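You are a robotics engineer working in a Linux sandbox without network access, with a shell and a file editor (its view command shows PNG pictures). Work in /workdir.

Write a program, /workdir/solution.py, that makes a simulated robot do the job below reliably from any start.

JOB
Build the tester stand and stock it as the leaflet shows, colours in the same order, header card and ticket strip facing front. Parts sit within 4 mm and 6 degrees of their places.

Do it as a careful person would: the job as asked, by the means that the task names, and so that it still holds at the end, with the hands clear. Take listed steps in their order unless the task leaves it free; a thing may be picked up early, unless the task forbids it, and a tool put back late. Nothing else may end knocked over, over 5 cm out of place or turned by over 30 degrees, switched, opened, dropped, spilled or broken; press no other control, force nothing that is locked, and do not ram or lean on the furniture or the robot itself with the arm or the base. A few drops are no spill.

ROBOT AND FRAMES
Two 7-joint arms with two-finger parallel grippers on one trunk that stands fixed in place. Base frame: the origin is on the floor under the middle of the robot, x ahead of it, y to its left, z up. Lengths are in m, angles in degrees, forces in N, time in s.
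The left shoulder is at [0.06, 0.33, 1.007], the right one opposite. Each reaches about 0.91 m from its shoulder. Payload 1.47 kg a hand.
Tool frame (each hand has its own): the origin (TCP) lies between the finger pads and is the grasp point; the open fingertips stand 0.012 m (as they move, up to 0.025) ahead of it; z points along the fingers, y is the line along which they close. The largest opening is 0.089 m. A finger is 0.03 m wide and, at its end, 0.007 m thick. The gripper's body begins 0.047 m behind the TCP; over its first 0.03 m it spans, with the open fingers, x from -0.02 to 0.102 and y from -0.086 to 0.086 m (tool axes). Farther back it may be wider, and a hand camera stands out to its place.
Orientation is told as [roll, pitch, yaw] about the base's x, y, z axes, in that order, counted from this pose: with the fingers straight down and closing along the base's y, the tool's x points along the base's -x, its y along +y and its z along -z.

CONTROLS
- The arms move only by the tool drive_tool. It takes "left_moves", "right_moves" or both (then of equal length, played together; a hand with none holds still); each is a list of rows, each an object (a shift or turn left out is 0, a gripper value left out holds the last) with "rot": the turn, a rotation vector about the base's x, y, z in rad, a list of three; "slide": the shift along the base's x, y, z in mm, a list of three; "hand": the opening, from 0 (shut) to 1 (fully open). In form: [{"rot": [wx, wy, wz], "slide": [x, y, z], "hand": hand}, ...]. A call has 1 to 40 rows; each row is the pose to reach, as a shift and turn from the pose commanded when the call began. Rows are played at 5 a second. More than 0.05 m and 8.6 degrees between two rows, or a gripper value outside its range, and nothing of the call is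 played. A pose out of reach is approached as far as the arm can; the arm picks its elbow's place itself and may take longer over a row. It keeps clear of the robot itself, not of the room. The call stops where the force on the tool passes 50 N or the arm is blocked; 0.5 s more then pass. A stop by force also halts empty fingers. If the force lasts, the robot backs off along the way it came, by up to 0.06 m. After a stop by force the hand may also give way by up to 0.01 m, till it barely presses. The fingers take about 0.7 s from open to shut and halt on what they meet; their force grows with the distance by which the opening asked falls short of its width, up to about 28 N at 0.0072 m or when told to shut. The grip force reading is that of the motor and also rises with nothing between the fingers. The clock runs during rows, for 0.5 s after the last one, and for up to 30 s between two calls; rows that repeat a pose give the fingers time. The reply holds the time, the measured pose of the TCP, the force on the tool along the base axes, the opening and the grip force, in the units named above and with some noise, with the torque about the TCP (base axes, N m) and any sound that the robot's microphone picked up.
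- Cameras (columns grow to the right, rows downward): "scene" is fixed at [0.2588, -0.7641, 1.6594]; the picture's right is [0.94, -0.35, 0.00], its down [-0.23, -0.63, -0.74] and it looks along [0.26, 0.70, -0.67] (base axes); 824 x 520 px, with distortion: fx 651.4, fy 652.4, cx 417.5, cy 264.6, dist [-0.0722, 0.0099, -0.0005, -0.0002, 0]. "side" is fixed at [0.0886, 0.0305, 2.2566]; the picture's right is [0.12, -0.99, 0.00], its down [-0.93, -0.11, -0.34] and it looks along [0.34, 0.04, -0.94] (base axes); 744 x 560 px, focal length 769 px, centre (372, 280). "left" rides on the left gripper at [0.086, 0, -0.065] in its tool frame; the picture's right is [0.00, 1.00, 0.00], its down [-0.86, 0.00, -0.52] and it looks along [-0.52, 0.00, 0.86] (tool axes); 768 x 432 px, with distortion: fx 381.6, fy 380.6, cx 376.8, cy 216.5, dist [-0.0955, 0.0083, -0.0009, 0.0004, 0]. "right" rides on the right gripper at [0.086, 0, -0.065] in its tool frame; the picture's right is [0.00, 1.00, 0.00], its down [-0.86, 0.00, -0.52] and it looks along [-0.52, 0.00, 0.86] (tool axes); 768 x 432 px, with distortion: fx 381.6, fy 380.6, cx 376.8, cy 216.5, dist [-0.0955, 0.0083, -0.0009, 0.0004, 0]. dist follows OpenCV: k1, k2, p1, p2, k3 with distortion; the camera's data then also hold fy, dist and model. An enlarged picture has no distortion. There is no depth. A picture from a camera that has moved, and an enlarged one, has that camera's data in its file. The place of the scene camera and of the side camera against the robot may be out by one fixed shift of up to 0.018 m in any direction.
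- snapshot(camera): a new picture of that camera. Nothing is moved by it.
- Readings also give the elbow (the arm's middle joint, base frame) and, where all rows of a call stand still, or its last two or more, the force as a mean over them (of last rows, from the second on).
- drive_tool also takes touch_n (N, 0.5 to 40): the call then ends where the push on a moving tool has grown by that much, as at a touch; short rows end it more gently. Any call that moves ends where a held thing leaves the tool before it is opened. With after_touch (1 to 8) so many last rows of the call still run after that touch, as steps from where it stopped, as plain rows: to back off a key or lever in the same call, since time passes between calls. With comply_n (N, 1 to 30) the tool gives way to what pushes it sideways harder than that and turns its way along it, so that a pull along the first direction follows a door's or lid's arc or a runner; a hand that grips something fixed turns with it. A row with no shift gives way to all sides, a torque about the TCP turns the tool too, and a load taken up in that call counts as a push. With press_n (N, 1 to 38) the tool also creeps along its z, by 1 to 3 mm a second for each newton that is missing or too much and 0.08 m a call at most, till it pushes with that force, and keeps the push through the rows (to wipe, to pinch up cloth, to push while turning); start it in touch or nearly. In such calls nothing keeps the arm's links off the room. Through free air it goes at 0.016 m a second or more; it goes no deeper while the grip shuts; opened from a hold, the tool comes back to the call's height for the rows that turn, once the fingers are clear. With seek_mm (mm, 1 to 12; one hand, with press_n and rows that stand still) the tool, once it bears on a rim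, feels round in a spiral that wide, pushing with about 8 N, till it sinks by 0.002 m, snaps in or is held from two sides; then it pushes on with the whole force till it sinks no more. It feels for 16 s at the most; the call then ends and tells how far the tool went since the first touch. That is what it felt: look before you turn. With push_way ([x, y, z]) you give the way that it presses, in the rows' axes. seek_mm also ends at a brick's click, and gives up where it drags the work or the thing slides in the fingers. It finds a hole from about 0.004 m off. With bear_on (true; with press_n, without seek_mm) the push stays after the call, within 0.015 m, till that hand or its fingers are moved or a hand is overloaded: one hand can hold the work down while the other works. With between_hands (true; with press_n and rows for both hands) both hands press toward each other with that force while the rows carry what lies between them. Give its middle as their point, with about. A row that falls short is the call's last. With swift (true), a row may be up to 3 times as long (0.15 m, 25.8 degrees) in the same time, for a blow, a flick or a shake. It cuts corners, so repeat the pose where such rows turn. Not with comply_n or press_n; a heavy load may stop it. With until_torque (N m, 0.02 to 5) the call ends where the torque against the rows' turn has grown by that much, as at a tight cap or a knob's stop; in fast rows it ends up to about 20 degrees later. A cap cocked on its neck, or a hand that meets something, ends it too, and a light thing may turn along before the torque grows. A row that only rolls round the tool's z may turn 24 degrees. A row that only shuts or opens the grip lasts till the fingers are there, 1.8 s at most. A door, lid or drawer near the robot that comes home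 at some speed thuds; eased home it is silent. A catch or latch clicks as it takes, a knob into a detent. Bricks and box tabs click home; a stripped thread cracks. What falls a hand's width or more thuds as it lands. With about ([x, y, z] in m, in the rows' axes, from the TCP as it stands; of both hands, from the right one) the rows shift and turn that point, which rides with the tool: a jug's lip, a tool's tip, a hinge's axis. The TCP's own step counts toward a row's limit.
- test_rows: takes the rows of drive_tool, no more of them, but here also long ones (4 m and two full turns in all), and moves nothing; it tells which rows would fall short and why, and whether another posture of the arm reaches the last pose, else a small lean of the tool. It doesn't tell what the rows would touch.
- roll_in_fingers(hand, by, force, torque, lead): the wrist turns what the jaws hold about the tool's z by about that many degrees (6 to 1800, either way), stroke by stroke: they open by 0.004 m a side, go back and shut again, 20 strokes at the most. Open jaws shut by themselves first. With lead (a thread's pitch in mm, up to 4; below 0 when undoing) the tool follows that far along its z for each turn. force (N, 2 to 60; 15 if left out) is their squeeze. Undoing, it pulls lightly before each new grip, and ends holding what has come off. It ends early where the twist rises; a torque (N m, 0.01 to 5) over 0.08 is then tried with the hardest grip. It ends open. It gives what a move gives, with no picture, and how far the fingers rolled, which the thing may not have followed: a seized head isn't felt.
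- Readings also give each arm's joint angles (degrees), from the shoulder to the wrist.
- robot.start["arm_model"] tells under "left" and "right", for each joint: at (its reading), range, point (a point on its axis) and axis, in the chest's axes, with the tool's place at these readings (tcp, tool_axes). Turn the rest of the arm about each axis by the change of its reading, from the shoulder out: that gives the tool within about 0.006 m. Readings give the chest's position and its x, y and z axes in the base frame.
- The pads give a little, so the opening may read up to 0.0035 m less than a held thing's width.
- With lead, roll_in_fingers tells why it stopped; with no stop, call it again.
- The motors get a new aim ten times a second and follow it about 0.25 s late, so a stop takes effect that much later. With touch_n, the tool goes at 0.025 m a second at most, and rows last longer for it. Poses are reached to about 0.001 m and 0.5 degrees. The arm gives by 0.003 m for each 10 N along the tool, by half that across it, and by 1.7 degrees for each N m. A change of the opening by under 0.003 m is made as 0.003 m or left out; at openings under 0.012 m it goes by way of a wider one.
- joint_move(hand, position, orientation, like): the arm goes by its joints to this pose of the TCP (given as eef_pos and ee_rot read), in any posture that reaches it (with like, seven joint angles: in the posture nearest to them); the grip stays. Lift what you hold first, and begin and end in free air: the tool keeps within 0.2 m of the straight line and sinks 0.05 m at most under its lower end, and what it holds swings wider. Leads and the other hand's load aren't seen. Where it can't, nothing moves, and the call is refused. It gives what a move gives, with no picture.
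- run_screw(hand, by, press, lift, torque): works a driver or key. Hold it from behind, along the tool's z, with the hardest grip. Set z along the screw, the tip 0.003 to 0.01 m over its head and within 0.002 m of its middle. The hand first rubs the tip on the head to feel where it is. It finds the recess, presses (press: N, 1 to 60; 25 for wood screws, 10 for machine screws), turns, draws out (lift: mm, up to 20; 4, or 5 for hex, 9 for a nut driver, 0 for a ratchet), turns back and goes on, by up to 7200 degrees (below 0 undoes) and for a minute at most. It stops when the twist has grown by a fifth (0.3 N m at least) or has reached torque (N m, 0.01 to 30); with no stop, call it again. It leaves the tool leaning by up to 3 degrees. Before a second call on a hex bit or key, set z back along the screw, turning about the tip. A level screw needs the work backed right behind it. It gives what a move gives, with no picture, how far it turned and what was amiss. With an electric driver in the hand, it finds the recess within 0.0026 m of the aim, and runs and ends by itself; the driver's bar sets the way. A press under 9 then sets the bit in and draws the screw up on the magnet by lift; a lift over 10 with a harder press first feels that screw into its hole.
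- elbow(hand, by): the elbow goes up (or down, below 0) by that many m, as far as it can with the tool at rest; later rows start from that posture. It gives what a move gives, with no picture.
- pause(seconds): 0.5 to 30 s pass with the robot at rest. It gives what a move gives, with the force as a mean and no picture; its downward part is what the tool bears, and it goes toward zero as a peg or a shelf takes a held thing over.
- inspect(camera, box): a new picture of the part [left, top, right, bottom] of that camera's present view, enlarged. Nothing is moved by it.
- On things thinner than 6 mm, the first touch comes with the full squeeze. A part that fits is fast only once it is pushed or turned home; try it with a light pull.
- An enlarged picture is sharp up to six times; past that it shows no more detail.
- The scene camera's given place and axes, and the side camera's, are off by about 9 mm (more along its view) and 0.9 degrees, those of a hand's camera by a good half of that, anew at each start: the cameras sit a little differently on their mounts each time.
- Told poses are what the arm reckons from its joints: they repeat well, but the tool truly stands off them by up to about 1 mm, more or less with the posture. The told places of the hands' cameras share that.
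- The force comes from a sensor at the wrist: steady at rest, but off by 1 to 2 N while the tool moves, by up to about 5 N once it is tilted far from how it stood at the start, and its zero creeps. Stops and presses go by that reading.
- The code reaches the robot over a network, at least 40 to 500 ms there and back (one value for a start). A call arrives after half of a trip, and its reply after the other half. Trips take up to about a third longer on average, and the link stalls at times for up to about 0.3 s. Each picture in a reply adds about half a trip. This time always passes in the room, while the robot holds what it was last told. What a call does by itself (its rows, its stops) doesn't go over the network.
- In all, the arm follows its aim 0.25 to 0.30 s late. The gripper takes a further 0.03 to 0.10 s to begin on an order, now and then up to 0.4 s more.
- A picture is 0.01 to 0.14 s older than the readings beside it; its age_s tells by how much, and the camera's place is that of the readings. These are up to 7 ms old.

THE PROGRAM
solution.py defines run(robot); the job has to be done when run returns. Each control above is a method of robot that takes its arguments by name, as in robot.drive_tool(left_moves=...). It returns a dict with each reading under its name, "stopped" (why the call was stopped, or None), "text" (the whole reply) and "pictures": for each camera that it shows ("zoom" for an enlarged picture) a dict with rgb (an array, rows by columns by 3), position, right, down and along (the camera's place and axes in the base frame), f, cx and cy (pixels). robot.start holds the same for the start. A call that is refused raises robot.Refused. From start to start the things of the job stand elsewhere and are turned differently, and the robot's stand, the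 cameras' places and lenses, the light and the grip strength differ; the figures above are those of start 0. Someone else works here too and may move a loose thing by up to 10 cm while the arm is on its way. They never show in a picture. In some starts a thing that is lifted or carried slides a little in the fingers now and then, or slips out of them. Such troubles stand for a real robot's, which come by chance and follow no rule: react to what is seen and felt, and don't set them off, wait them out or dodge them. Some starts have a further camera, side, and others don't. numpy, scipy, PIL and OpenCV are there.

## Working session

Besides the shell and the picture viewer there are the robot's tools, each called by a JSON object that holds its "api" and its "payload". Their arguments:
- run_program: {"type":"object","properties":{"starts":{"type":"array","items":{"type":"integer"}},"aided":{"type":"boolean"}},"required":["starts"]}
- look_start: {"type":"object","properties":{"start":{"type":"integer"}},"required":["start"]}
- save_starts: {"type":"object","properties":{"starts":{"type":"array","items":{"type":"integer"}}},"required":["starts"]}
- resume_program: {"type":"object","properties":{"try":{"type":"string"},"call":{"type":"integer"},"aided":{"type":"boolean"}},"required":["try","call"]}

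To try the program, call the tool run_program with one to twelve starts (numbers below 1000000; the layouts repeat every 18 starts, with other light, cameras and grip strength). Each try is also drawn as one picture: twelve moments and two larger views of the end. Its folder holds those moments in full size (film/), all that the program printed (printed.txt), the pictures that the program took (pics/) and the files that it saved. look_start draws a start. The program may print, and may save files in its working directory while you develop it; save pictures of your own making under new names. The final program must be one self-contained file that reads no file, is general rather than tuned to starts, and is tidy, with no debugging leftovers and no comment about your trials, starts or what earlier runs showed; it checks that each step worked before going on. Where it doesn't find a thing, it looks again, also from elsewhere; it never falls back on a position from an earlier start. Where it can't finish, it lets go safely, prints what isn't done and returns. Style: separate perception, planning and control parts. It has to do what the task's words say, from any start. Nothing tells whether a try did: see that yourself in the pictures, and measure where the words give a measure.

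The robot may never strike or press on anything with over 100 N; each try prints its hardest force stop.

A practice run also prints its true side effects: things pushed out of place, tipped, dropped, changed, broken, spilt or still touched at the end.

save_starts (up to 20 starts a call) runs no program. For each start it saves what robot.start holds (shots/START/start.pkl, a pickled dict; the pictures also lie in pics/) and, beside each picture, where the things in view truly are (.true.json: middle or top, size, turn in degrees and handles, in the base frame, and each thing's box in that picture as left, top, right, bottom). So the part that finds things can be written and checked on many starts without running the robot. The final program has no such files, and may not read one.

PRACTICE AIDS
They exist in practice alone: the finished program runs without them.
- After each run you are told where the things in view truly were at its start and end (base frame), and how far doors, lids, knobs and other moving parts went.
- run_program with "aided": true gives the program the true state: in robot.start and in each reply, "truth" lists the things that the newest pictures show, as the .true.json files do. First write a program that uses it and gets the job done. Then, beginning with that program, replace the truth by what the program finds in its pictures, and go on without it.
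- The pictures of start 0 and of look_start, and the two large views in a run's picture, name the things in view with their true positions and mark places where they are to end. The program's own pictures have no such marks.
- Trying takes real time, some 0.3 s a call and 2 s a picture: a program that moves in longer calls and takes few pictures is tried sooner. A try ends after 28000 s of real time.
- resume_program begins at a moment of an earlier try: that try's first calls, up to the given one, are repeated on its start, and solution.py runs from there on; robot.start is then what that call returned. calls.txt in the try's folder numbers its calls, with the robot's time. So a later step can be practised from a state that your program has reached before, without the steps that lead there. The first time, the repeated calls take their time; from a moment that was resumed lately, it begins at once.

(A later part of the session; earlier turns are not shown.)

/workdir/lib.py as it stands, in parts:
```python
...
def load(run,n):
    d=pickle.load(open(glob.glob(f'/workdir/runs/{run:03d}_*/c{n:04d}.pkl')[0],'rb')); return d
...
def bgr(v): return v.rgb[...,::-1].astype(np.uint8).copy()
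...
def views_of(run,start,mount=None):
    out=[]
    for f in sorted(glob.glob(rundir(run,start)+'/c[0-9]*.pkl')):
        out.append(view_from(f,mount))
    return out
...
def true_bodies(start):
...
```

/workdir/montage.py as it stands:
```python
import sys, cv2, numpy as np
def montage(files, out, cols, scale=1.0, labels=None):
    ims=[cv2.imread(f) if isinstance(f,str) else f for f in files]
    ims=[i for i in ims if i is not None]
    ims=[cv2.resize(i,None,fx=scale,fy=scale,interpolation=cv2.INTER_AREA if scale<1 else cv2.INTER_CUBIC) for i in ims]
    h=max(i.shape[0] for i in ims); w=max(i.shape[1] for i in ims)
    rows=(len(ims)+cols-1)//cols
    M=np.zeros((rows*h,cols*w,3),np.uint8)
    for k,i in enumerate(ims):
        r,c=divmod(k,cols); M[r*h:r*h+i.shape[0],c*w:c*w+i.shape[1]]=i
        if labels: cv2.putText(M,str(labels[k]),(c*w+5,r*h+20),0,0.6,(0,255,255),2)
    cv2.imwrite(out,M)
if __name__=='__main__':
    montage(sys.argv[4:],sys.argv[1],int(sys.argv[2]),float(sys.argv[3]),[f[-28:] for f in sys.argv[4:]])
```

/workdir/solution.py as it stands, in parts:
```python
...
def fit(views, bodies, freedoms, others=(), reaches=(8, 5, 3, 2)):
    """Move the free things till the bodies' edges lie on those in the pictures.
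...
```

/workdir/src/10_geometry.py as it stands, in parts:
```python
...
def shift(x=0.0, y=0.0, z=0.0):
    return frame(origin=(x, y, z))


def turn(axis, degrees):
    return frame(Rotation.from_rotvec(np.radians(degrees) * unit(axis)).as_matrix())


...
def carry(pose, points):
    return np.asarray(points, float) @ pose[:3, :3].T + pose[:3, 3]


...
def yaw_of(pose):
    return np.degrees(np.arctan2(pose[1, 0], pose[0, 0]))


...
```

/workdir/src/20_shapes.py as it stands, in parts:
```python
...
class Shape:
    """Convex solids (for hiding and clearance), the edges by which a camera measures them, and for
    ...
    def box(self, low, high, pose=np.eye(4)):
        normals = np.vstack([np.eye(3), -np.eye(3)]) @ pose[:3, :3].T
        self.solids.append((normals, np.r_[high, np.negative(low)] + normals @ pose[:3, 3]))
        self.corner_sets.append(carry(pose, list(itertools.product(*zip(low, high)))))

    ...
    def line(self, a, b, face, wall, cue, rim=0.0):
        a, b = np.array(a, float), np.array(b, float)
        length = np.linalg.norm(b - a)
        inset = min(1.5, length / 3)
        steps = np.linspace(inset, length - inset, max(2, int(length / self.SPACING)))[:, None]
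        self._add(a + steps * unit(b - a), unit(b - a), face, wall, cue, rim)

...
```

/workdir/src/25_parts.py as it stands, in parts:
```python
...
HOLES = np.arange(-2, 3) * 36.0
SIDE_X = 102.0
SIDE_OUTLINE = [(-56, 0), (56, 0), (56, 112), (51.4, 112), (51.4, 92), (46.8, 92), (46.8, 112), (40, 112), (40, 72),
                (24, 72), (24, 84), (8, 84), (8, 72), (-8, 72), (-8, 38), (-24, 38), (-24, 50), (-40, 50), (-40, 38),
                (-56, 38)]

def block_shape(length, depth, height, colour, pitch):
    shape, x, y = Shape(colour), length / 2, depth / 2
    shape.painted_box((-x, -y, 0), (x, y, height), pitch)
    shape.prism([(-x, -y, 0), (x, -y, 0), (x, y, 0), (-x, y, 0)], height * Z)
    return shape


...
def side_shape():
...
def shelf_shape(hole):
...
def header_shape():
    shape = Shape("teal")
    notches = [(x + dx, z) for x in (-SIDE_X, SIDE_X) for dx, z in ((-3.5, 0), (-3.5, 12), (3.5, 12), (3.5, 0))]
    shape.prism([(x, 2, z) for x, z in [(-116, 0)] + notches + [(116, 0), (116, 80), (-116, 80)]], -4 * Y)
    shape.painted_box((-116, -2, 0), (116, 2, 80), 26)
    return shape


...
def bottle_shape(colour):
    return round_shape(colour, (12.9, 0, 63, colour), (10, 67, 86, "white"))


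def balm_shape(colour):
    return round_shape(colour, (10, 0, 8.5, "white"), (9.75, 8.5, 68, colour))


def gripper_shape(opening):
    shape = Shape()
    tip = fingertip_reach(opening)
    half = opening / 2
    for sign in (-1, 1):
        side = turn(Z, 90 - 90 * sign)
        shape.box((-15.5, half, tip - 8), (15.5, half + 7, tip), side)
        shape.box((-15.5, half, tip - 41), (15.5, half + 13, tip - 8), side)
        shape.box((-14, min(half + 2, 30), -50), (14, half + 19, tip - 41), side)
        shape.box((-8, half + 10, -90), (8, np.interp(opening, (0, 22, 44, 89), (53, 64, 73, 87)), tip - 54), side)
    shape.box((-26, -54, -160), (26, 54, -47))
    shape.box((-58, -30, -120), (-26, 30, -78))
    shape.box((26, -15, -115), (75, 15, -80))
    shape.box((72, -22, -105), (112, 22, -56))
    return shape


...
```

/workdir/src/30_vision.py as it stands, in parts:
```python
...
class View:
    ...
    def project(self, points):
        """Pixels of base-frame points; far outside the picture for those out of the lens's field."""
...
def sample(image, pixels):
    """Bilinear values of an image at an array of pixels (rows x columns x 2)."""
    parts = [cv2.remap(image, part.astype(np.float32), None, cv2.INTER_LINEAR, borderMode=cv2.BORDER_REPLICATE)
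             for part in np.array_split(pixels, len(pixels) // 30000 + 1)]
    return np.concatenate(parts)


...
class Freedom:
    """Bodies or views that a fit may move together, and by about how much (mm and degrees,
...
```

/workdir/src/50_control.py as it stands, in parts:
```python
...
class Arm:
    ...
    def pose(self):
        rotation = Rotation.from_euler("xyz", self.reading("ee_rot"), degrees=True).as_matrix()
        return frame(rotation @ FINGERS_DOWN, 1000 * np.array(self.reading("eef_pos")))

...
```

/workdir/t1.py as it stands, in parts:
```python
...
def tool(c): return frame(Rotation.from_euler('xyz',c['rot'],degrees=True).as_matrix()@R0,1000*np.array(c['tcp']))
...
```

```bash
cd /workdir && cat devhook.py lib.py t8.py t10.py; ls exp* runs | head -80
```

```text
# appended to development builds only
import pickle as _pk, os as _os, time as _tm
_LOG=open('log.txt','w'); _RAW=open('raw.txt','w')
def log(*a): print(*a,file=_LOG,flush=True)
np.set_printoptions(precision=2,suppress=True,linewidth=170)
def keep(name,obj): _pk.dump(obj,open(name+'.pkl','wb'))
_call=Rig.call; _count=[0]
def _logged(self,control,**kw):
    r=_call(self,control,**kw); _count[0]+=1
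    if control not in('snapshot','inspect'):
        print('#',_count[0],control,{k:(len(v),v[-1]) if k.endswith('moves') else v for k,v in kw.items()},file=_RAW); print(r['text'].split('truth')[0][:1500],file=_RAW,flush=True)
    if r.get('pictures'):
        keep(f'c{_count[0]:04d}',dict(pictures=r['pictures'],readings={k:v for k,v in self.readings.items() if k not in('pictures','text','arm_model')},mount={a.side:a.mount for a in self.arms},aim={a.side:a.aim for a in self.arms}))
    return r
Rig.call=_logged
def truth(rig,name=None):
    T=rig.readings.get('truth') or []
    if isinstance(T,dict): T=T.get('things',[])
    return [t for t in T if name is None or name in t['name']]
def tpose(t): 
    c=1000*np.array(t['centre']); return flat(c[0],c[1],1000*t['foot_top_z'][0],t['yaw'])
def say(arm,tag=''):
    r=arm.rig.readings
    log(tag,'t',r['t'],arm.side,'pos',arm.pose[:3,3],'rot',arm.reading('ee_rot'),'err',arm.pose[:3,3]-arm.aim[:3,3],'w %.1f'%arm.opening,'gf',arm.reading('gripper_force'),'F',arm.force,'T',arm.reading('torque'),'stop',r.get('stopped'))
"""offline: exec the source parts"""
import glob,pickle,sys,os
for _f in sorted(glob.glob('/workdir/src/*.py')):
    exec(compile(open(_f).read(),_f,'exec'))
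np.set_printoptions(precision=2,suppress=True,linewidth=160)
def overlay(view,bodies,others=(),s=2,reach=3,gain=1.3,box=None):
    im=(255*(view.rgb[...,::-1]/255)**(1/gain)).astype(np.uint8)
    im=cv2.resize(im,None,fx=s,fy=s,interpolation=cv2.INTER_CUBIC)
    for b in bodies:
        P,n,c=visible_edges(view,b,list(bodies)+list(others))
        if not len(P): continue
        off=find_edges(view,P,n,c,reach); uv=(view.project(P)+.5)*s-.5
        for q,o in zip(uv,off):
            col=(255,0,255) if np.isnan(o) else (0,255,0) if abs(o)<.5 else (0,255,255) if abs(o)<1 else (0,0,255)
            cv2.circle(im,(int(q[0]*16),int(q[1]*16)),14,col,-1,cv2.LINE_AA,4)
    if box: im=im[int(box[1]*s):int(box[3]*s),int(box[0]*s):int(box[2]*s)]
    return im
from montage import montage
def load(run,n):
    d=pickle.load(open(glob.glob(f'/workdir/runs/{run:03d}_*/c{n:04d}.pkl')[0],'rb')); return d
def toolof(rd,side): return frame(Rotation.from_euler('xyz',rd[side+'_ee_rot'],degrees=True).as_matrix()@FINGERS_DOWN,1000*np.array(rd[side+'_eef_pos']))
def loadview(run,n,side=None,mount=None):
    d=load(run,n); name,pic=next(iter(d['pictures'].items())); rd=d['readings']
    if side is None: side=min(('left','right'),key=lambda s:np.linalg.norm(np.array(rd[s+'_eef_pos'])-pic['position']))
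    v=View(pic,(d['mount'][side] if mount is None else mount) if name in('left','right','zoom') else np.eye(4)); v.side=side; v.data=d; v.tool=toolof(rd,side)
    v.blockers=[Body(s+' hand',gripper_shape(1000*rd[s+'_width']),toolof(rd,s)) for s in('left','right')]
    return v
def calls(run): return sorted(int(f[-8:-4]) for f in glob.glob(f'/workdir/runs/{run:03d}_*/c[0-9]*.pkl'))
def bgr(v): return v.rgb[...,::-1].astype(np.uint8).copy()
def rundir(run,start): return f'/workdir/runs/{run:03d}_start{start}'
def views_of(run,start,mount=None):
    out=[]
    for f in sorted(glob.glob(rundir(run,start)+'/c[0-9]*.pkl')):
        out.append(view_from(f,mount))
    return out
def view_from(f,mount=None):
    d=pickle.load(open(f,'rb')); name,pic=next(iter(d['pictures'].items())); rd=d['readings']
    side=min(('left','right'),key=lambda s:np.linalg.norm(np.array(rd[s+'_eef_pos'])-pic['position']))
    v=View(pic,(d['mount'][side] if mount is None else mount[side])); v.side=side; v.data=d; v.tool=toolof(rd,side); v.n=int(f[-8:-4])
    v.blockers=[Body(s+' hand',gripper_shape(1000*rd[s+'_width']),toolof(rd,s)) for s in('left','right')]
    return v
def true_bodies(start):
    import json
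    T={}
    for f in glob.glob(f'/workdir/shots/{start%18}/pics/*.true.json'):
        for t in json.load(open(f))['things']: T[(t['name'],round(t['centre'][1],2))]=t
    out=[]
    for (n,_),t in T.items():
        c=1000*np.array(t['centre']); pose=flat(c[0],c[1],1000*t['foot_top_z'][0],t['yaw'])
        if 'plinth' in n: b=Body('plinth',plinth_shape(),pose)
        elif 'side' in n: b=Body('side%d'%len(out),side_shape(),pose@turn(Z,-90))
        elif 'riser' in n: b=Body('riser',block_shape(180,34,33,'wood',20),pose)
        elif 'small' in n: b=Body('low shelf',shelf_shape(21.7),pose)
        elif 'large' in n: b=Body('high shelf',shelf_shape(28),pose)
        elif 'header' in n: b=Body('header',header_shape(),pose)
        elif 'strip' in n: b=Body('strip',block_shape(120,4,32,'gold',12),pose)
        elif 'bottle' in n: b=Body(n.split()[0]+' bottle',bottle_shape(n.split()[0]),pose)
        else: b=Body(n.split()[0]+' balm',balm_shape(n.split()[0]),pose)
        out.append(b)
    return out
from lib import *
import time
AREA=np.array([(280,-650),(860,700)])
for st in map(int,sys.argv[1:]):
    V=views_of(13,st); B=true_bodies(st)
    for s in('left','right'):
        vs=[v for v in V if v.side==s]; w=white_of(np.concatenate([v.rgb for v in vs[:2]]))
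        for v in vs: v.white=w
    t0=time.time()
    over=[v for v in V if v.tool[2,3]>1070 and v.side=='left']
    pl,m=Search(over).find(Body('plinth',plinth_shape(),None),[np.eye(4)],(725,755),AREA)
    fr=[Freedom([v for v in V if v.side==s],6,1) for s in('left','right')]
    r=fit(V,[pl],fr+[Freedom([pl],10,(0,0,4))],reaches=(20,14,9,5,3,1.5)); tp=[b for b in B if b.name=='plinth'][0]
    print(st,'%.2f'%m,r,pl.pose[:3,3]-tp.pose[:3,3],'%.1f'%angle_between(pl.pose,tp.pose),'%.1fs'%(time.time()-t0))
    z=pl.pose[2,3]
    S=Search(V,[pl]); ms=[]
    todo=[('low shelf',shelf_shape(21.7),22),('high shelf',shelf_shape(28),22),('riser',block_shape(180,34,33,'wood',22),5),('side',side_shape(),5),('side',side_shape(),5),('header',header_shape(),5)]
    todo+=[(c+' bottle',bottle_shape(c),7) for c in COLOURS]+[(c+' balm',balm_shape(c),7) for c in COLOURS]+[('strip',block_shape(120,4,32,'gold',14),5)]
    for name,shape,top in todo:
        b,m=S.find(Body(name+str(len(S.known)),shape,None),[np.eye(4)],(z,z+top),AREA); S.explain(b); ms.append(m)
        c=[t for t in B if t.name.rstrip('0123456789')==name]
        t=min(c,key=lambda t:distance(t.pose,b.pose)) if c else b
        ang=wrap(yaw_of(b.pose)-yaw_of(t.pose),360 if name=='side' else 180) if 'b' not in name else 0
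        if distance(b.pose,t.pose)>3 or abs(ang)>2: print('   %-14s merit %.2f'%(name,m),b.pose[:3,3]-t.pose[:3,3],'%.1f'%ang,'!!!')
    print('   ',np.array(ms),'%.1fs'%(time.time()-t0))
    # false alarms: what is left
    print('    ghosts',np.array([S.find(Body('g',shape,None),[np.eye(4)],(z,z+top),AREA)[1] for name,shape,top in todo]))
from lib import *
for st in [19,21,22,23,24,25,28,31,34,35]:
    V=views_of(13,st); B=true_bodies(st); pl=[b for b in B if b.name=='plinth'][0]
    for s in('left','right'):
        vs=[v for v in V if v.side==s]; w=white_of(np.concatenate([v.rgb for v in vs[:2]]))
        for v in vs: v.white=w
        fit(vs,[pl],[Freedom(vs,6,1)],reaches=(24,16,10,6,4,2))
    got=[(v,read_leaflet(v,B)) for v in V]
    print(st,[''.join(c[0] for c in r[0]) if r else '-' for v,r in got],end=' ')
    got=[(v,r) for v,r in got if r]
    for k in (0,4):
      if len(got)>1:
        A=np.zeros((3,3)); b=np.zeros(3)
        for v,r in got:
            d=unit(v.rays(r[1][k]))[0]; M=np.eye(3)-np.outer(d,d); A+=M; b+=M@v.eye
        print(np.linalg.solve(A,b).round(0),end=' ')
    print()
exp.py

runs:
002_start0
003_start0
004_start13
005_start13
006_start13
007_start13
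008_start10
009_start10
010_start10
011_start10
012_start0
012_start2
013_start19
013_start21
013_start22
013_start23
013_start24
013_start25
013_start28
013_start31
013_start34
013_start35
```

View /workdir/start0/pics/000_scene.png

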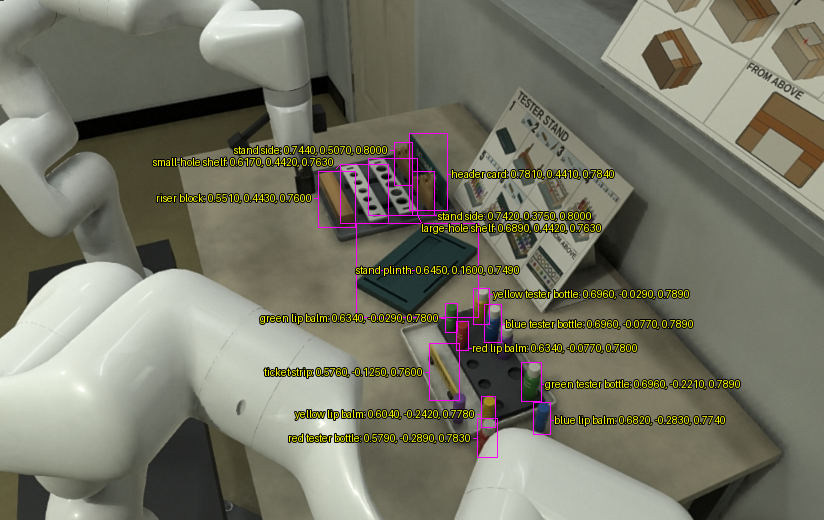

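```bash
cd /workdir && ls view runs/013_start22 runs/013_start22/* | head -120; cat exp.py; cat shots/0/pics/000_side.true.json | head -c 2500
```

```text
runs/013_start22/c0003.pkl
runs/013_start22/c0006.pkl
runs/013_start22/c0008.pkl
runs/013_start22/c0010.pkl
runs/013_start22/c0013.pkl
runs/013_start22/c0015.pkl
runs/013_start22/c0019.pkl
runs/013_start22/c0021.pkl
runs/013_start22/c0024.pkl
runs/013_start22/c0026.pkl
runs/013_start22/calls.txt
runs/013_start22/film.png
runs/013_start22/log.txt
runs/013_start22/printed.txt
runs/013_start22/raw.txt
runs/013_start22/solution.py
runs/013_start22/truth.pkl

runs/013_start22:
c0003.pkl
c0006.pkl
c0008.pkl
c0010.pkl
c0013.pkl
c0015.pkl
c0019.pkl
c0021.pkl
c0024.pkl
c0026.pkl
calls.txt
film
film.png
log.txt
pics
printed.txt
raw.txt
solution.py
truth.pkl

runs/013_start22/film:
00_0s.png
01_6s.png
02_14s.png
03_22s.png
04_28s.png
05_33s.png
06_39s.png
07_47s.png
08_53s.png
09_58s.png
10_64s.png
11_65s.png

runs/013_start22/pics:
000_left.json
000_left.png
000_right.json
000_right.png
000_scene.json
000_scene.png
000_side.json
000_side.png
004_right.json
004_right.png
008_left.json
008_left.png
010_left.json
010_left.png
013_left.json
013_left.png
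017_left.json
017_left.png
019_left.json
019_left.png
025_right.json
025_right.png
028_right.json
028_right.png
032_right.json
032_right.png
035_right.json
035_right.png

view:
m1.png
m2.png
m3.png
def run(robot):
    rig=Rig(robot); L,R=rig.arms
    keep('truth',truth(rig))
    import json
    P=[t for t in truth(rig,'plinth')]
    def look(arm,pose):
        try: arm.move(pose,settle=1,opening=89)
        except Trouble as e: log('!!',e,stretch(arm.shoulder,pose))
        v=arm.look(); log('look',_count[0],arm.side,pose[:3,3],arm.reading('joint angles'),'wind %.0f'%winding(arm.shoulder,arm.pose)); 
        P.extend(truth(rig,'plinth')); return v
    over=lambda s,y: tool_pose((520,s*y,1080),180,-40)
    for a in sorted(rig.arms,key=lambda a:-abs(a.pose[1,3])):
        look(a,over(np.sign(a.shoulder[1]),380))
    for a in rig.arms:
        s=np.sign(a.shoulder[1])
        look(a,over(s,130))
        c=1000*np.array(P[0]['centre'])
        look(a,vantage(a.shoulder,c,-s*90,20,330))
        look(a,vantage(a.shoulder,c,s*90,20,330))
        v=look(a,vantage(a.shoulder,c+(70,0,0),s*10,35,330))
        a.move(over(s,380))
{"time_s": 0.0, "things": [{"name": "stand plinth", "centre": [0.645, 0.16, 0.749], "size": [0.24, 0.14, 0.018], "yaw": 31.0, "tilt": 0, "foot_top_z": [0.74, 0.758], "box": [299, 216, 407, 332]}, {"name": "stand side", "centre": [0.744, 0.507, 0.8], "size": [0.112, 0.006, 0.112], "yaw": -91.0, "tilt": 0, "foot_top_z": [0.744, 0.856], "box": [168, 198, 224, 224]}, {"name": "stand side", "centre": [0.742, 0.375, 0.8], "size": [0.112, 0.006, 0.112], "yaw": -91.0, "tilt": 0, "foot_top_z": [0.744, 0.856], "box": [229, 205, 284, 230]}, {"name": "riser block", "centre": [0.551, 0.443, 0.76], "size": [0.18, 0.034, 0.033], "yaw": -91.0, "tilt": 0, "foot_top_z": [0.744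, 0.777], "box": [164, 290, 221, 314]}, {"name": "small-hole shelf", "centre": [0.617, 0.442, 0.763], "size": [0.232, 0.042, 0.006], "yaw": -91.0, "tilt": 0, "foot_top_z": [0.76, 0.766], "box": [159, 259, 272, 290]}, {"name": "large-hole shelf", "centre": [0.689, 0.442, 0.763], "size": [0.232, 0.042, 0.006], "yaw": -91.0, "tilt": 0, "foot_top_z": [0.76, 0.766], "box": [166, 228, 278, 258]}, {"name": "header card", "centre": [0.781, 0.441, 0.784], "size": [0.232, 0.004, 0.08], "yaw": -91.0, "tilt": 2, "foot_top_z": [0.744, 0.824], "box": [170, 185, 284, 214]}, {"name": "ticket strip", "centre": [0.576, -0.125, 0.76], "size": [0.12, 0.004, 0.032], "yaw": -90.0, "tilt": 0, "foot_top_z": [0.744, 0.776], "box": [457, 314, 518, 326]}, {"name": "red tester bottle", "centre": [0.579, -0.289, 0.783], "size": [0.026, 0.026, 0.086], "yaw": -32.0, "tilt": 0, "foot_top_z": [0.74, 0.826], "box": [560, 312, 581, 335]}, {"name": "red lip balm", "centre": [0.634, -0.077, 0.78], "size": [0.02, 0.02, 0.068], "yaw": -90.0, "tilt": 0, "foot_top_z": [0.746, 0.814], "box": [460, 278, 473, 297]}, {"name": "yellow tester bottle", "centre": [0.696, -0.029, 0.789], "size": [0.026, 0.026, 0.086], "yaw": -90.0, "tilt": 0, "foot_top_z": [0.746, 0.832], "box": [438, 243, 452, 268]}, {"name": "yellow lip balm", "centre": [0.604, -0.242, 0.778], "size": [0.02, 0.02, 0.068], "yaw": 13.0, "tilt": 0, "foot_top_z": [0.744, 0.812], "box": [539, 300, 555, 319]}, {"name": "green tester bottle", "centre": [0.696, -0.221, 0.789], "size": [0.026, 0.026, 0.086], "yaw": -90.0, "tilt": 0, "foot_top_z": [0.746, 0.832], "box": [529, 252, 548, 277]}, {"name": "green lip balm", "centre": [0.634, -0.029, 0.78], "size": [0.02, 0.02, 0.068], "yaw": -90.0, "tilt": 0, "foot_top_z": [0.746, 0.814], "box": [437, 275, 449, 294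]}, {"name": "blue tester bottle"
```

```bash
cd /workdir && cat montage.py && python3 -c "
from lib import *
V=views_of(13,22)
for v in V: print(v.n,v.side,v.tool[:3,3])
cv2.imwrite('view/a.png',np.vstack([np.hstack([bgr(V[i]),bgr(V[j])]) for i,j in ((0,1),(2,6),(5,9))]))
"
```

```text
import sys, cv2, numpy as np
def montage(files, out, cols, scale=1.0, labels=None):
    ims=[cv2.imread(f) if isinstance(f,str) else f for f in files]
    ims=[i for i in ims if i is not None]
    ims=[cv2.resize(i,None,fx=scale,fy=scale,interpolation=cv2.INTER_AREA if scale<1 else cv2.INTER_CUBIC) for i in ims]
    h=max(i.shape[0] for i in ims); w=max(i.shape[1] for i in ims)
    rows=(len(ims)+cols-1)//cols
    M=np.zeros((rows*h,cols*w,3),np.uint8)
    for k,i in enumerate(ims):
        r,c=divmod(k,cols); M[r*h:r*h+i.shape[0],c*w:c*w+i.shape[1]]=i
        if labels: cv2.putText(M,str(labels[k]),(c*w+5,r*h+20),0,0.6,(0,255,255),2)
    cv2.imwrite(out,M)
if __name__=='__main__':
    montage(sys.argv[4:],sys.argv[1],int(sys.argv[2]),float(sys.argv[3]),[f[-28:] for f in sys.argv[4:]])
3 right [ 519.4 -380.2 1079.9]
6 left [ 520.2  379.8 1079.8]
8 left [ 519.1  129.2 1080.1]
10 left [615.8  91.4 986.2]
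13 left [615.6  25.6 987. ]
15 left [593.8  42.8 969.9]
19 right [ 519.9 -130.2 1079.7]
21 right [605.9  18.4 984.9]
24 right [601.   80.8 987.2]
26 right [594.   75.3 970.4]
```

View /workdir/view/a.png

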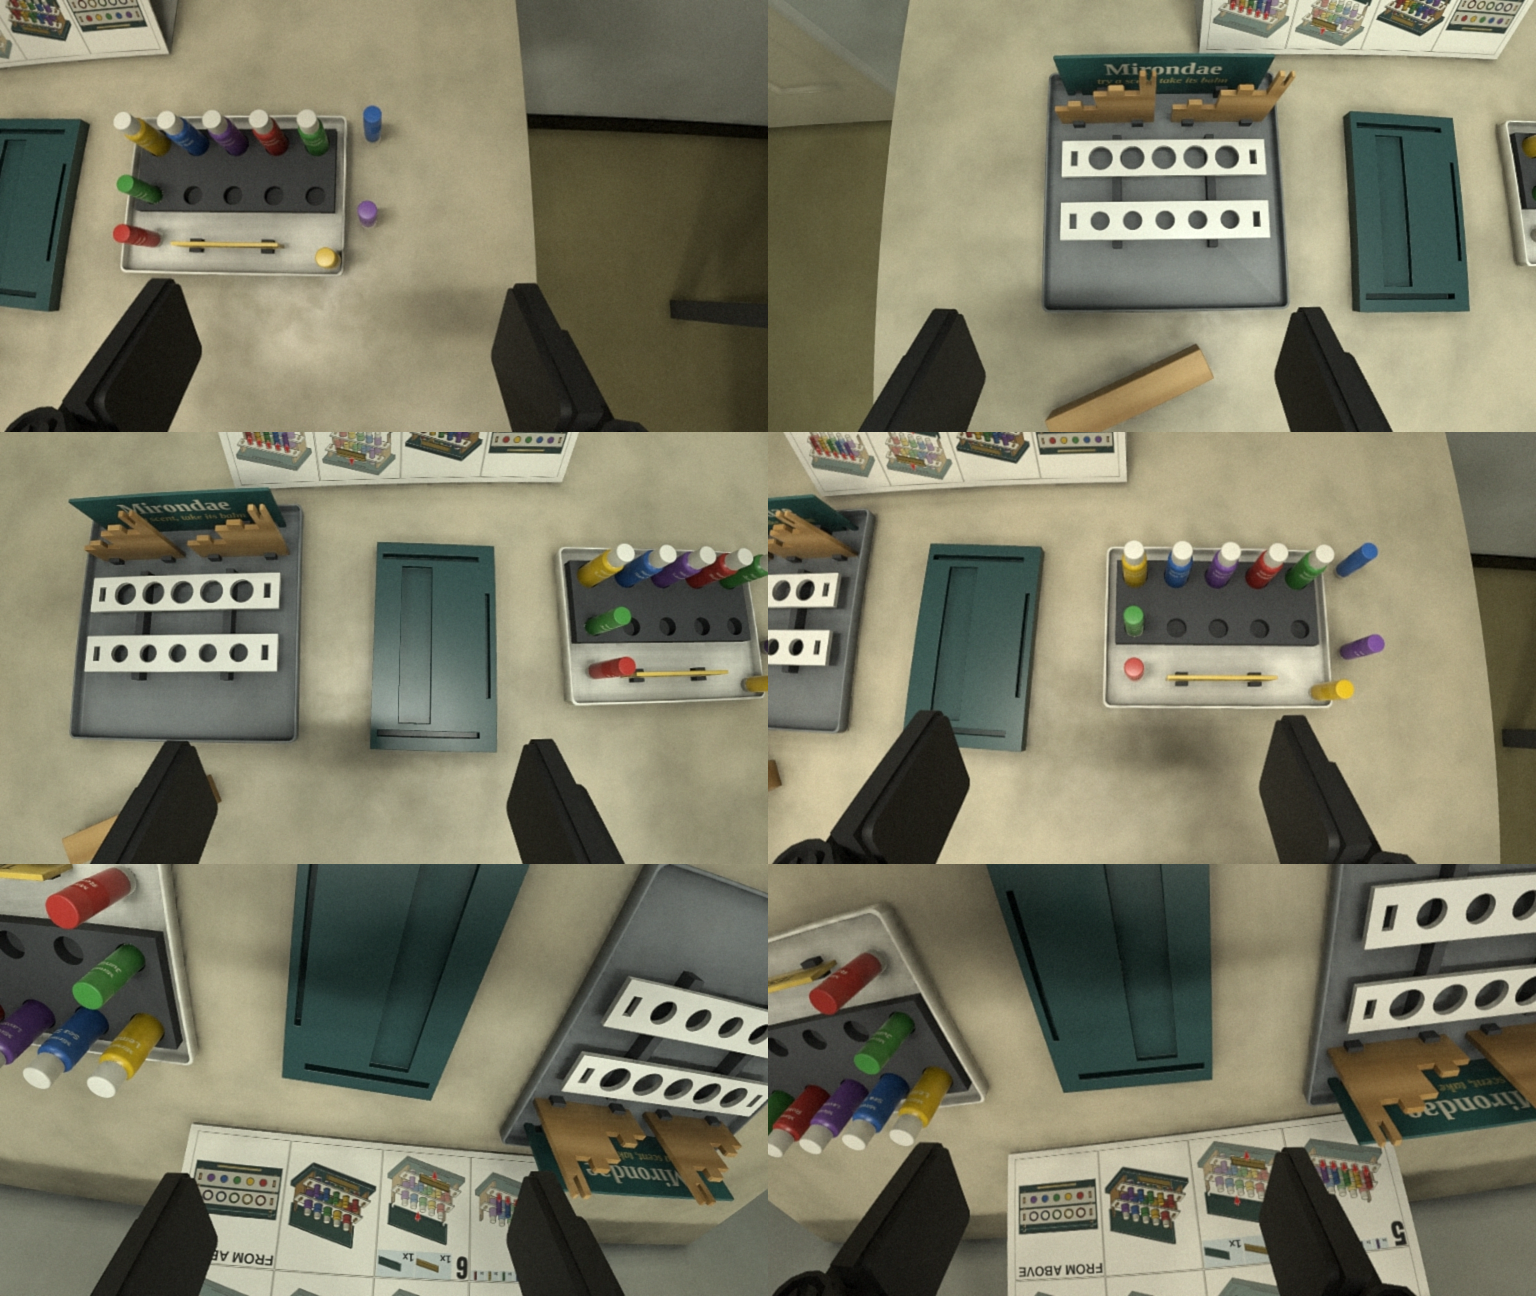

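```bash
cd /workdir && cat > t12.py <<'E'
from lib import *
V=views_of(13,22); B=true_bodies(22); pl=[b for b in B if b.name=='plinth'][0]
for s in('left','right'):
    vs=[v for v in V if v.side==s]
    fit(vs,B,[Freedom(vs,6,1)],reaches=(20,14,9,5,3,1.5))
def ortho(v,pose,xs,ys,z,s=2):
    g=np.stack(np.meshgrid(np.arange(xs[0],xs[1],1/s),np.arange(ys[1],ys[0],-1/s),[z]),-1)[:,:,0]
    im=sample(v.rgb,v.project(carry(pose,g)))[...,::-1].astype(np.uint8).copy()
    for x in range(xs[0],xs[1],20):
        cv2.line(im,((x-xs[0])*s,0),((x-xs[0])*s,8),(0,0,255),1); cv2.putText(im,str(x),((x-xs[0])*s-10,20),0,0.33,(0,0,255))
    for y in range(ys[0],ys[1],20):
        cv2.line(im,(0,(ys[1]-y)*s),(8,(ys[1]-y)*s),(0,0,255),1); cv2.putText(im,str(y),(10,(ys[1]-y)*s+4),0,0.33,(0,0,255))
    return im
sh=[b for b in B if b.name=='low shelf'][0]; st=[b for b in B if b.name=='strip'][0]
a=ortho(V[1],sh.pose@shift(z=-20),(-180,180),(-120,220),16); b=ortho(V[6],st.pose@shift(z=-4),(-180,180),(-120,220),16)
cv2.imwrite('view/a.png',np.hstack([a,b]))
for k in range(18):
    B=true_bodies(k); out=[]
    for b in B:
        r=min(np.hypot(*(b.pose[:2,3]-(60,s))) for s in(330,-330))
        if r>690: out.append('%s %d'%(b.name,r))
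    pl=[b for b in B if b.name=='plinth'][0]
    print(k,pl.pose[:2,3].round(),round(yaw_of(pl.pose)),', '.join(out))
E
python3 t12.py
```

```text
0 [645. 160.] 31 side1 706, header 729, yellow bottle 703
1 [610.  63.] -76 header 709
2 [623. -19.] 9 side1 713, side2 730, header 755, yellow bottle 693
3 [569.  90.] 175 header 722
4 [616.  59.] -2 header 709
5 [692.   7.] -165 plinth 709, side1 724, side2 738, header 765, yellow bottle 702, blue bottle 693
6 [571. 157.] -147 side1 697, header 719, yellow bottle 703
7 [560.  68.] -137 header 712
8 [557.  72.] 147 header 709
9 [584.  24.] 14 header 711
10 [609. -47.] -34 side1 730, side2 742, header 770, yellow bottle 693, green bottle 692
11 [605.  59.] -29 header 709
12 [612.  62.] -38 header 709
13 [608. 168.] -93 side1 697, header 719, yellow bottle 703
14 [574.  66.] 165 header 709
15 [618.  34.] 177 header 709
16 [635.  71.] 8 header 713
17 [618. -23.] -156 side1 722, side2 736, header 762, yellow bottle 693, green bottle 692
```

View /workdir/view/a.png

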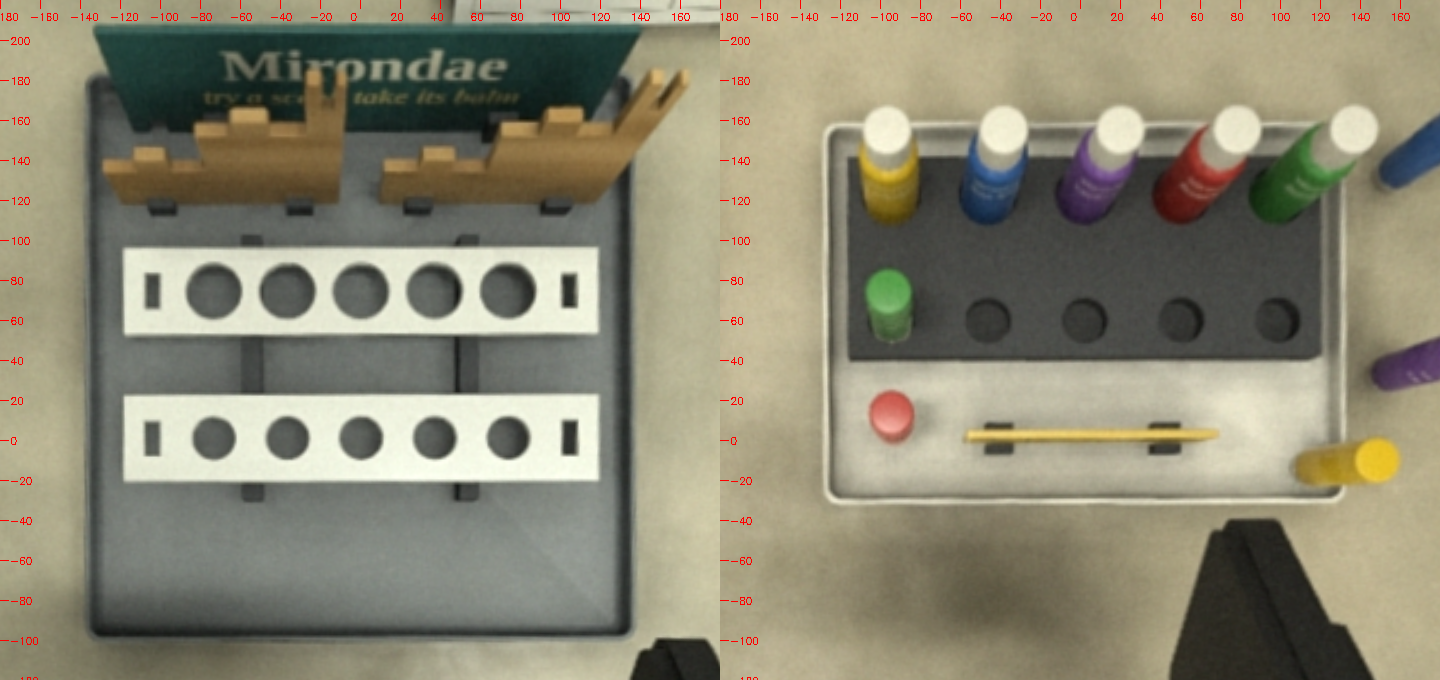

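View /workdir/start0/pics/000_side.png

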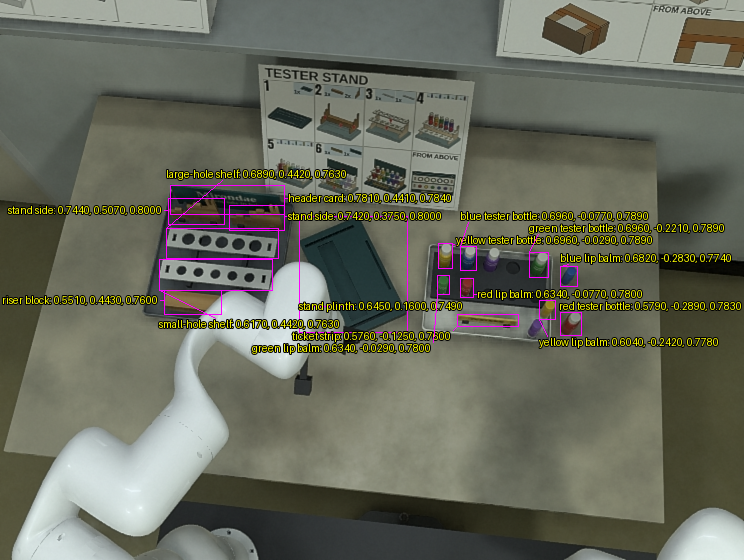

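```bash
cd /workdir && python3 - <<'E'
import re
p='src/25_parts.py'; s=open(p).read()
s=s.replace('''def gripper_shape(opening):
    shape = Shape()''','''def tray_shape(half, front, back, inserts):
    """A tray with its rim and with inserts, each given as (low corner, high corner)."""
    shape = Shape()
    shape.box((-half, front, 0), (half, back, 4))
    for x in (-half, half - 3):
        shape.box((x, front, 0), (x + 3, back, TRAY_RIM))
    for y in (front, back - 3):
        shape.box((-half, y, 0), (half, y + 3, TRAY_RIM))
    for low, high in inserts:
        shape.box(low, high)
    return shape


def parts_tray_shape():
    """Its origin lies under the middle of the low shelf."""
    bearers = [((x - 5, -30, 0), (x + 5, 102, 20)) for x in (-53, 53)]
    holders = [((-112, y - 9, 0), (112, y + 9, 24)) for y in (126, 163)]
    return tray_shape(137, PARTS_TRAY_FRONT - 1.5, 184, bearers + holders)


def stock_tray_shape():
    """Its origin lies under the middle of the ticket strip."""
    holders = [((x - 8, -8, 0), (x + 8, 8, 16)) for x in (-42, 42)]
    return tray_shape(131, -32, 158, holders + [((-118, 40, 0), (118, 142, 20))])


def leaflet_shape():
    """Its origin lies at the middle of the row of dots."""
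    shape = Shape()
    shape.box((-370, -5, -60), (60, 10, 255), turn(X, -29))
    return shape


@lru_cache(maxsize=None)
def gripper_shape(opening):
    shape = Shape()''')
s=s.replace('''SIDE_X = 102.0
''','''SIDE_X = 102.0
TRAY_RIM = 16.0
PARTS_TRAY_FRONT = -97.0
''')
s+='''class Part(Body):
    """A body that goes on the stand.

    seat: its place in the plinth's frame; entry: how far above that it meets its guides;
    anchors: (name, point in the plinth's frame) of the parts that guide it; tip: where the fingertips
    reach to on it; width: its thickness there; yaws: the ways the hand may stand to it, best first;
    turns: the yaws under which it stays the same; rests: the most that it lies above the table."""

    def __init__(self, name, shape, seat, entry, tip, width, yaws, turns=(0,), anchors=(), rests=7.0):
        super().__init__(name, shape, None)
        self.seat, self.entry, self.anchors = shift(*seat), entry, anchors
        self.tip, self.width, self.yaws, self.turns, self.rests = np.array(tip, float), width, yaws, turns, rests


def parts_in_order(colours):
    """The leaflet's steps 2 to 6, with the stock's colours from left to right."""
    def on_sides(y, z):
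        return ("left side", (-SIDE_X, y, z)), ("right side", (SIDE_X, y, z))

    ends, round_about = (0, 180), range(0, 360, 15)
    parts = [Part("riser", block_shape(180, 34, 33, "wood", 22), (0, 22, 12), 6, (0, 0, 16), 34, ends, ends)]
    parts += [Part(name, side_shape(), (x, 6, 6), 12, (0, 14, 50), 6, (90, 270))
              for name, x in (("right side", SIDE_X), ("left side", -SIDE_X))]
    parts += [Part(name, shelf_shape(hole), (0, y, z), 12, (0, 0, -1), 42, ends, ends, on_sides(y, z + 12), rests=22)
              for name, hole, y, z in (("low shelf", 21.7, -26, 44), ("high shelf", 28, 22, 78))]
    stock = list(zip(colours, HOLES))[::-1]
    parts += [Part(colour + " bottle", bottle_shape(colour), (x, 22, 45), 39, (0, 0, 70), 20, ends, round_about,
                   [("high shelf", (x, 22, 84))]) for colour, x in stock]
    parts += [Part(colour + " balm", balm_shape(colour), (x, -26, 18), 32, (0, 0, 56), 19.5, (90,), round_about,
                   [("low shelf", (x, -26, 50))]) for colour, x in stock]
    parts += [Part("ticket strip", block_shape(120, 4, 32, "gold", 14), (0, -60, 6), 12, (0, 0, 26), 4, ends),
              Part("header card", header_shape(), (0, 55.1, 86), 32, (0, 0, 58), 4, ends, (0,), on_sides(55.1, 118))]
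    return parts


'''
open(p,'w').write(s)
E
python3 -c "
from lib import *
for v in views_of(13,22)[6:7]:
    cv2.imwrite('view/a.png',cv2.resize(bgr(v)[200:280,380:530],None,fx=6,fy=6,interpolation=cv2.INTER_CUBIC))
"; ls runs/004_start13 runs/005_start13 runs/006_start13 runs/007_start13 | head -150 | tr '\n' ' '; for k in $(seq 0 17); do python3 - <<E
import json,glob
T={}
for f in glob.glob('/workdir/shots/$k/pics/*.true.json'):
    for t in json.load(open(f))['things']: T[(t['name'],round(t['centre'][1],2))]=t
print($k,[(n[0][:6],t['yaw'],t['tilt']) for n,t in T.items() if any(w in n[0] for w in('strip','header','side','shelf','riser'))])
E
done
```

```text
runs/004_start13: calls.txt film film.png p_gs0.pkl p_gs0.png p_gs1.pkl p_gs1.png p_gs2.pkl p_gs2.png p_gs3.pkl p_gs3.png p_pl0.pkl p_pl0.png p_pl1.pkl p_pl1.png p_pl2.pkl p_pl2.png p_pl3.pkl p_pl3.png p_pl4.pkl p_pl4.png p_plA.pkl p_plA.png p_plB.pkl p_plB.png pics printed.txt solution.py  runs/005_start13: calls.txt film film.png log.txt p_g180_0.pkl p_g180_0.png p_g180_1.pkl p_g180_1.png p_g180_2.pkl p_g180_2.png p_g180_3.pkl p_g180_3.png p_g90_0.pkl p_g90_0.png p_g90_1.pkl p_g90_1.png p_g90_2.pkl p_g90_2.png p_g90_3.pkl p_g90_3.png pics printed.txt r_g180_0.pkl r_g180_1.pkl r_g180_2.pkl r_g180_3.pkl r_g90_0.pkl r_g90_1.pkl r_g90_2.pkl r_g90_3.pkl solution.py  runs/006_start13: c0003.pkl c0005.pkl c0007.pkl c0009.pkl c0011.pkl c0013.pkl c0015.pkl c0017.pkl c0019.pkl c0021.pkl c0023.pkl c0025.pkl c0027.pkl c0029.pkl c0031.pkl c0033.pkl c0035.pkl c0037.pkl c0039.pkl c0041.pkl c0043.pkl c0047.pkl c0048.pkl c0049.pkl c0051.pkl c0052.pkl c0054.pkl calls.txt film film.png log.txt pics printed.txt solution.py  runs/007_start13: c0003.pkl c0006.pkl c0007.pkl c0009.pkl c0010.pkl c0014.pkl c0017.pkl c0019.pkl c0021.pkl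 c0023.pkl c0025.pkl c0026.pkl c0027.pkl c0029.pkl c0030.pkl c0031.pkl c0033.pkl calls.txt film film.png log.txt pics printed.txt solution.py 0 [('stand ', -91.0, 0), ('stand ', -91.0, 0), ('riser ', -91.0, 0), ('small-', -91.0, 0), ('large-', -91.0, 0), ('header', -91.0, 2), ('ticket', -90.0, 0)]
1 [('stand ', -90.0, 0), ('stand ', -90.0, 0), ('riser ', -90.0, 0), ('small-', -90.0, 0), ('large-', -90.0, 0), ('header', -90.0, 2), ('ticket', -89.0, 0)]
2 [('stand ', -89.0, 0), ('stand ', -89.0, 0), ('riser ', -89.0, 0), ('small-', -89.0, 0), ('large-', -89.0, 0), ('header', -89.0, 2), ('ticket', -90.0, 0)]
3 [('stand ', -89.0, 0), ('stand ', -89.0, 0), ('riser ', 74.0, 0), ('small-', -89.0, 0), ('large-', -89.0, 0), ('header', -89.0, 2), ('ticket', -90.0, 0)]
4 [('stand ', -90.0, 0), ('stand ', -90.0, 0), ('riser ', 114.0, 0), ('small-', -90.0, 0), ('large-', -90.0, 0), ('header', -90.0, 2), ('ticket', -90.0, 0)]
5 [('stand ', -87.0, 0), ('stand ', -87.0, 0), ('riser ', -87.0, 0), ('small-', -87.0, 0), ('large-', -87.0, 0), ('header', -87.0, 2), ('ticket', -90.0, 0)]
6 [('stand ', -90.0, 0), ('stand ', -90.0, 0), ('riser ', -90.0, 0), ('small-', -90.0, 0), ('large-', -90.0, 0), ('header', -90.0, 2), ('ticket', -90.0, 0)]
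7 [('stand ', -91.0, 0), ('stand ', -91.0, 0), ('riser ', -91.0, 0), ('small-', -91.0, 0), ('large-', -91.0, 0), ('header', -91.0, 2), ('ticket', -90.0, 0)]
8 [('stand ', -90.0, 0), ('stand ', -90.0, 0), ('riser ', -90.0, 0), ('small-', -90.0, 0), ('large-', -90.0, 0), ('header', -90.0, 2), ('ticket', -92.0, 0)]
9 [('stand ', -90.0, 0), ('stand ', -90.0, 0), ('riser ', -90.0, 0), ('small-', -90.0, 0), ('large-', -90.0, 0), ('header', -90.0, 2), ('ticket', -90.0, 0)]
10 [('stand ', -91.0, 0), ('stand ', -91.0, 0), ('riser ', -91.0, 0), ('small-', -91.0, 0), ('large-', -91.0, 0), ('header', -91.0, 2), ('ticket', -90.0, 0)]
11 [('stand ', -90.0, 0), ('stand ', -90.0, 0), ('riser ', -90.0, 0), ('small-', -90.0, 0), ('large-', -90.0, 0), ('header', -90.0, 2), ('ticket', -90.0, 0)]
12 [('stand ', -90.0, 0), ('stand ', -90.0, 0), ('riser ', -90.0, 0), ('small-', -90.0, 0), ('large-', -90.0, 0), ('header', -90.0, 2), ('ticket', -90.0, 0)]
13 [('stand ', -90.0, 0), ('stand ', -90.0, 0), ('riser ', -104.0, 0), ('small-', -90.0, 0), ('large-', -90.0, 0), ('header', -90.0, 2), ('ticket', -90.0, 0)]
14 [('stand ', -90.0, 0), ('stand ', -90.0, 0), ('riser ', -90.0, 0), ('small-', -90.0, 0), ('large-', -90.0, 0), ('header', -90.0, 2), ('ticket', -90.0, 0)]
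15 [('stand ', -90.0, 0), ('stand ', -90.0, 0), ('riser ', -90.0, 0), ('small-', -90.0, 0), ('large-', -90.0, 0), ('header', -90.0, 2), ('ticket', -90.0, 0)]
16 [('stand ', -91.0, 0), ('stand ', -91.0, 0), ('riser ', 83.0, 0), ('small-', -91.0, 0), ('large-', -91.0, 0), ('header', -91.0, 2), ('ticket', -90.0, 0)]
17 [('stand ', -90.0, 0), ('stand ', -90.0, 0), ('riser ', -90.0, 0), ('small-', -90.0, 0), ('large-', -90.0, 0), ('header', -90.0, 2), ('ticket', -90.0, 0)]
```

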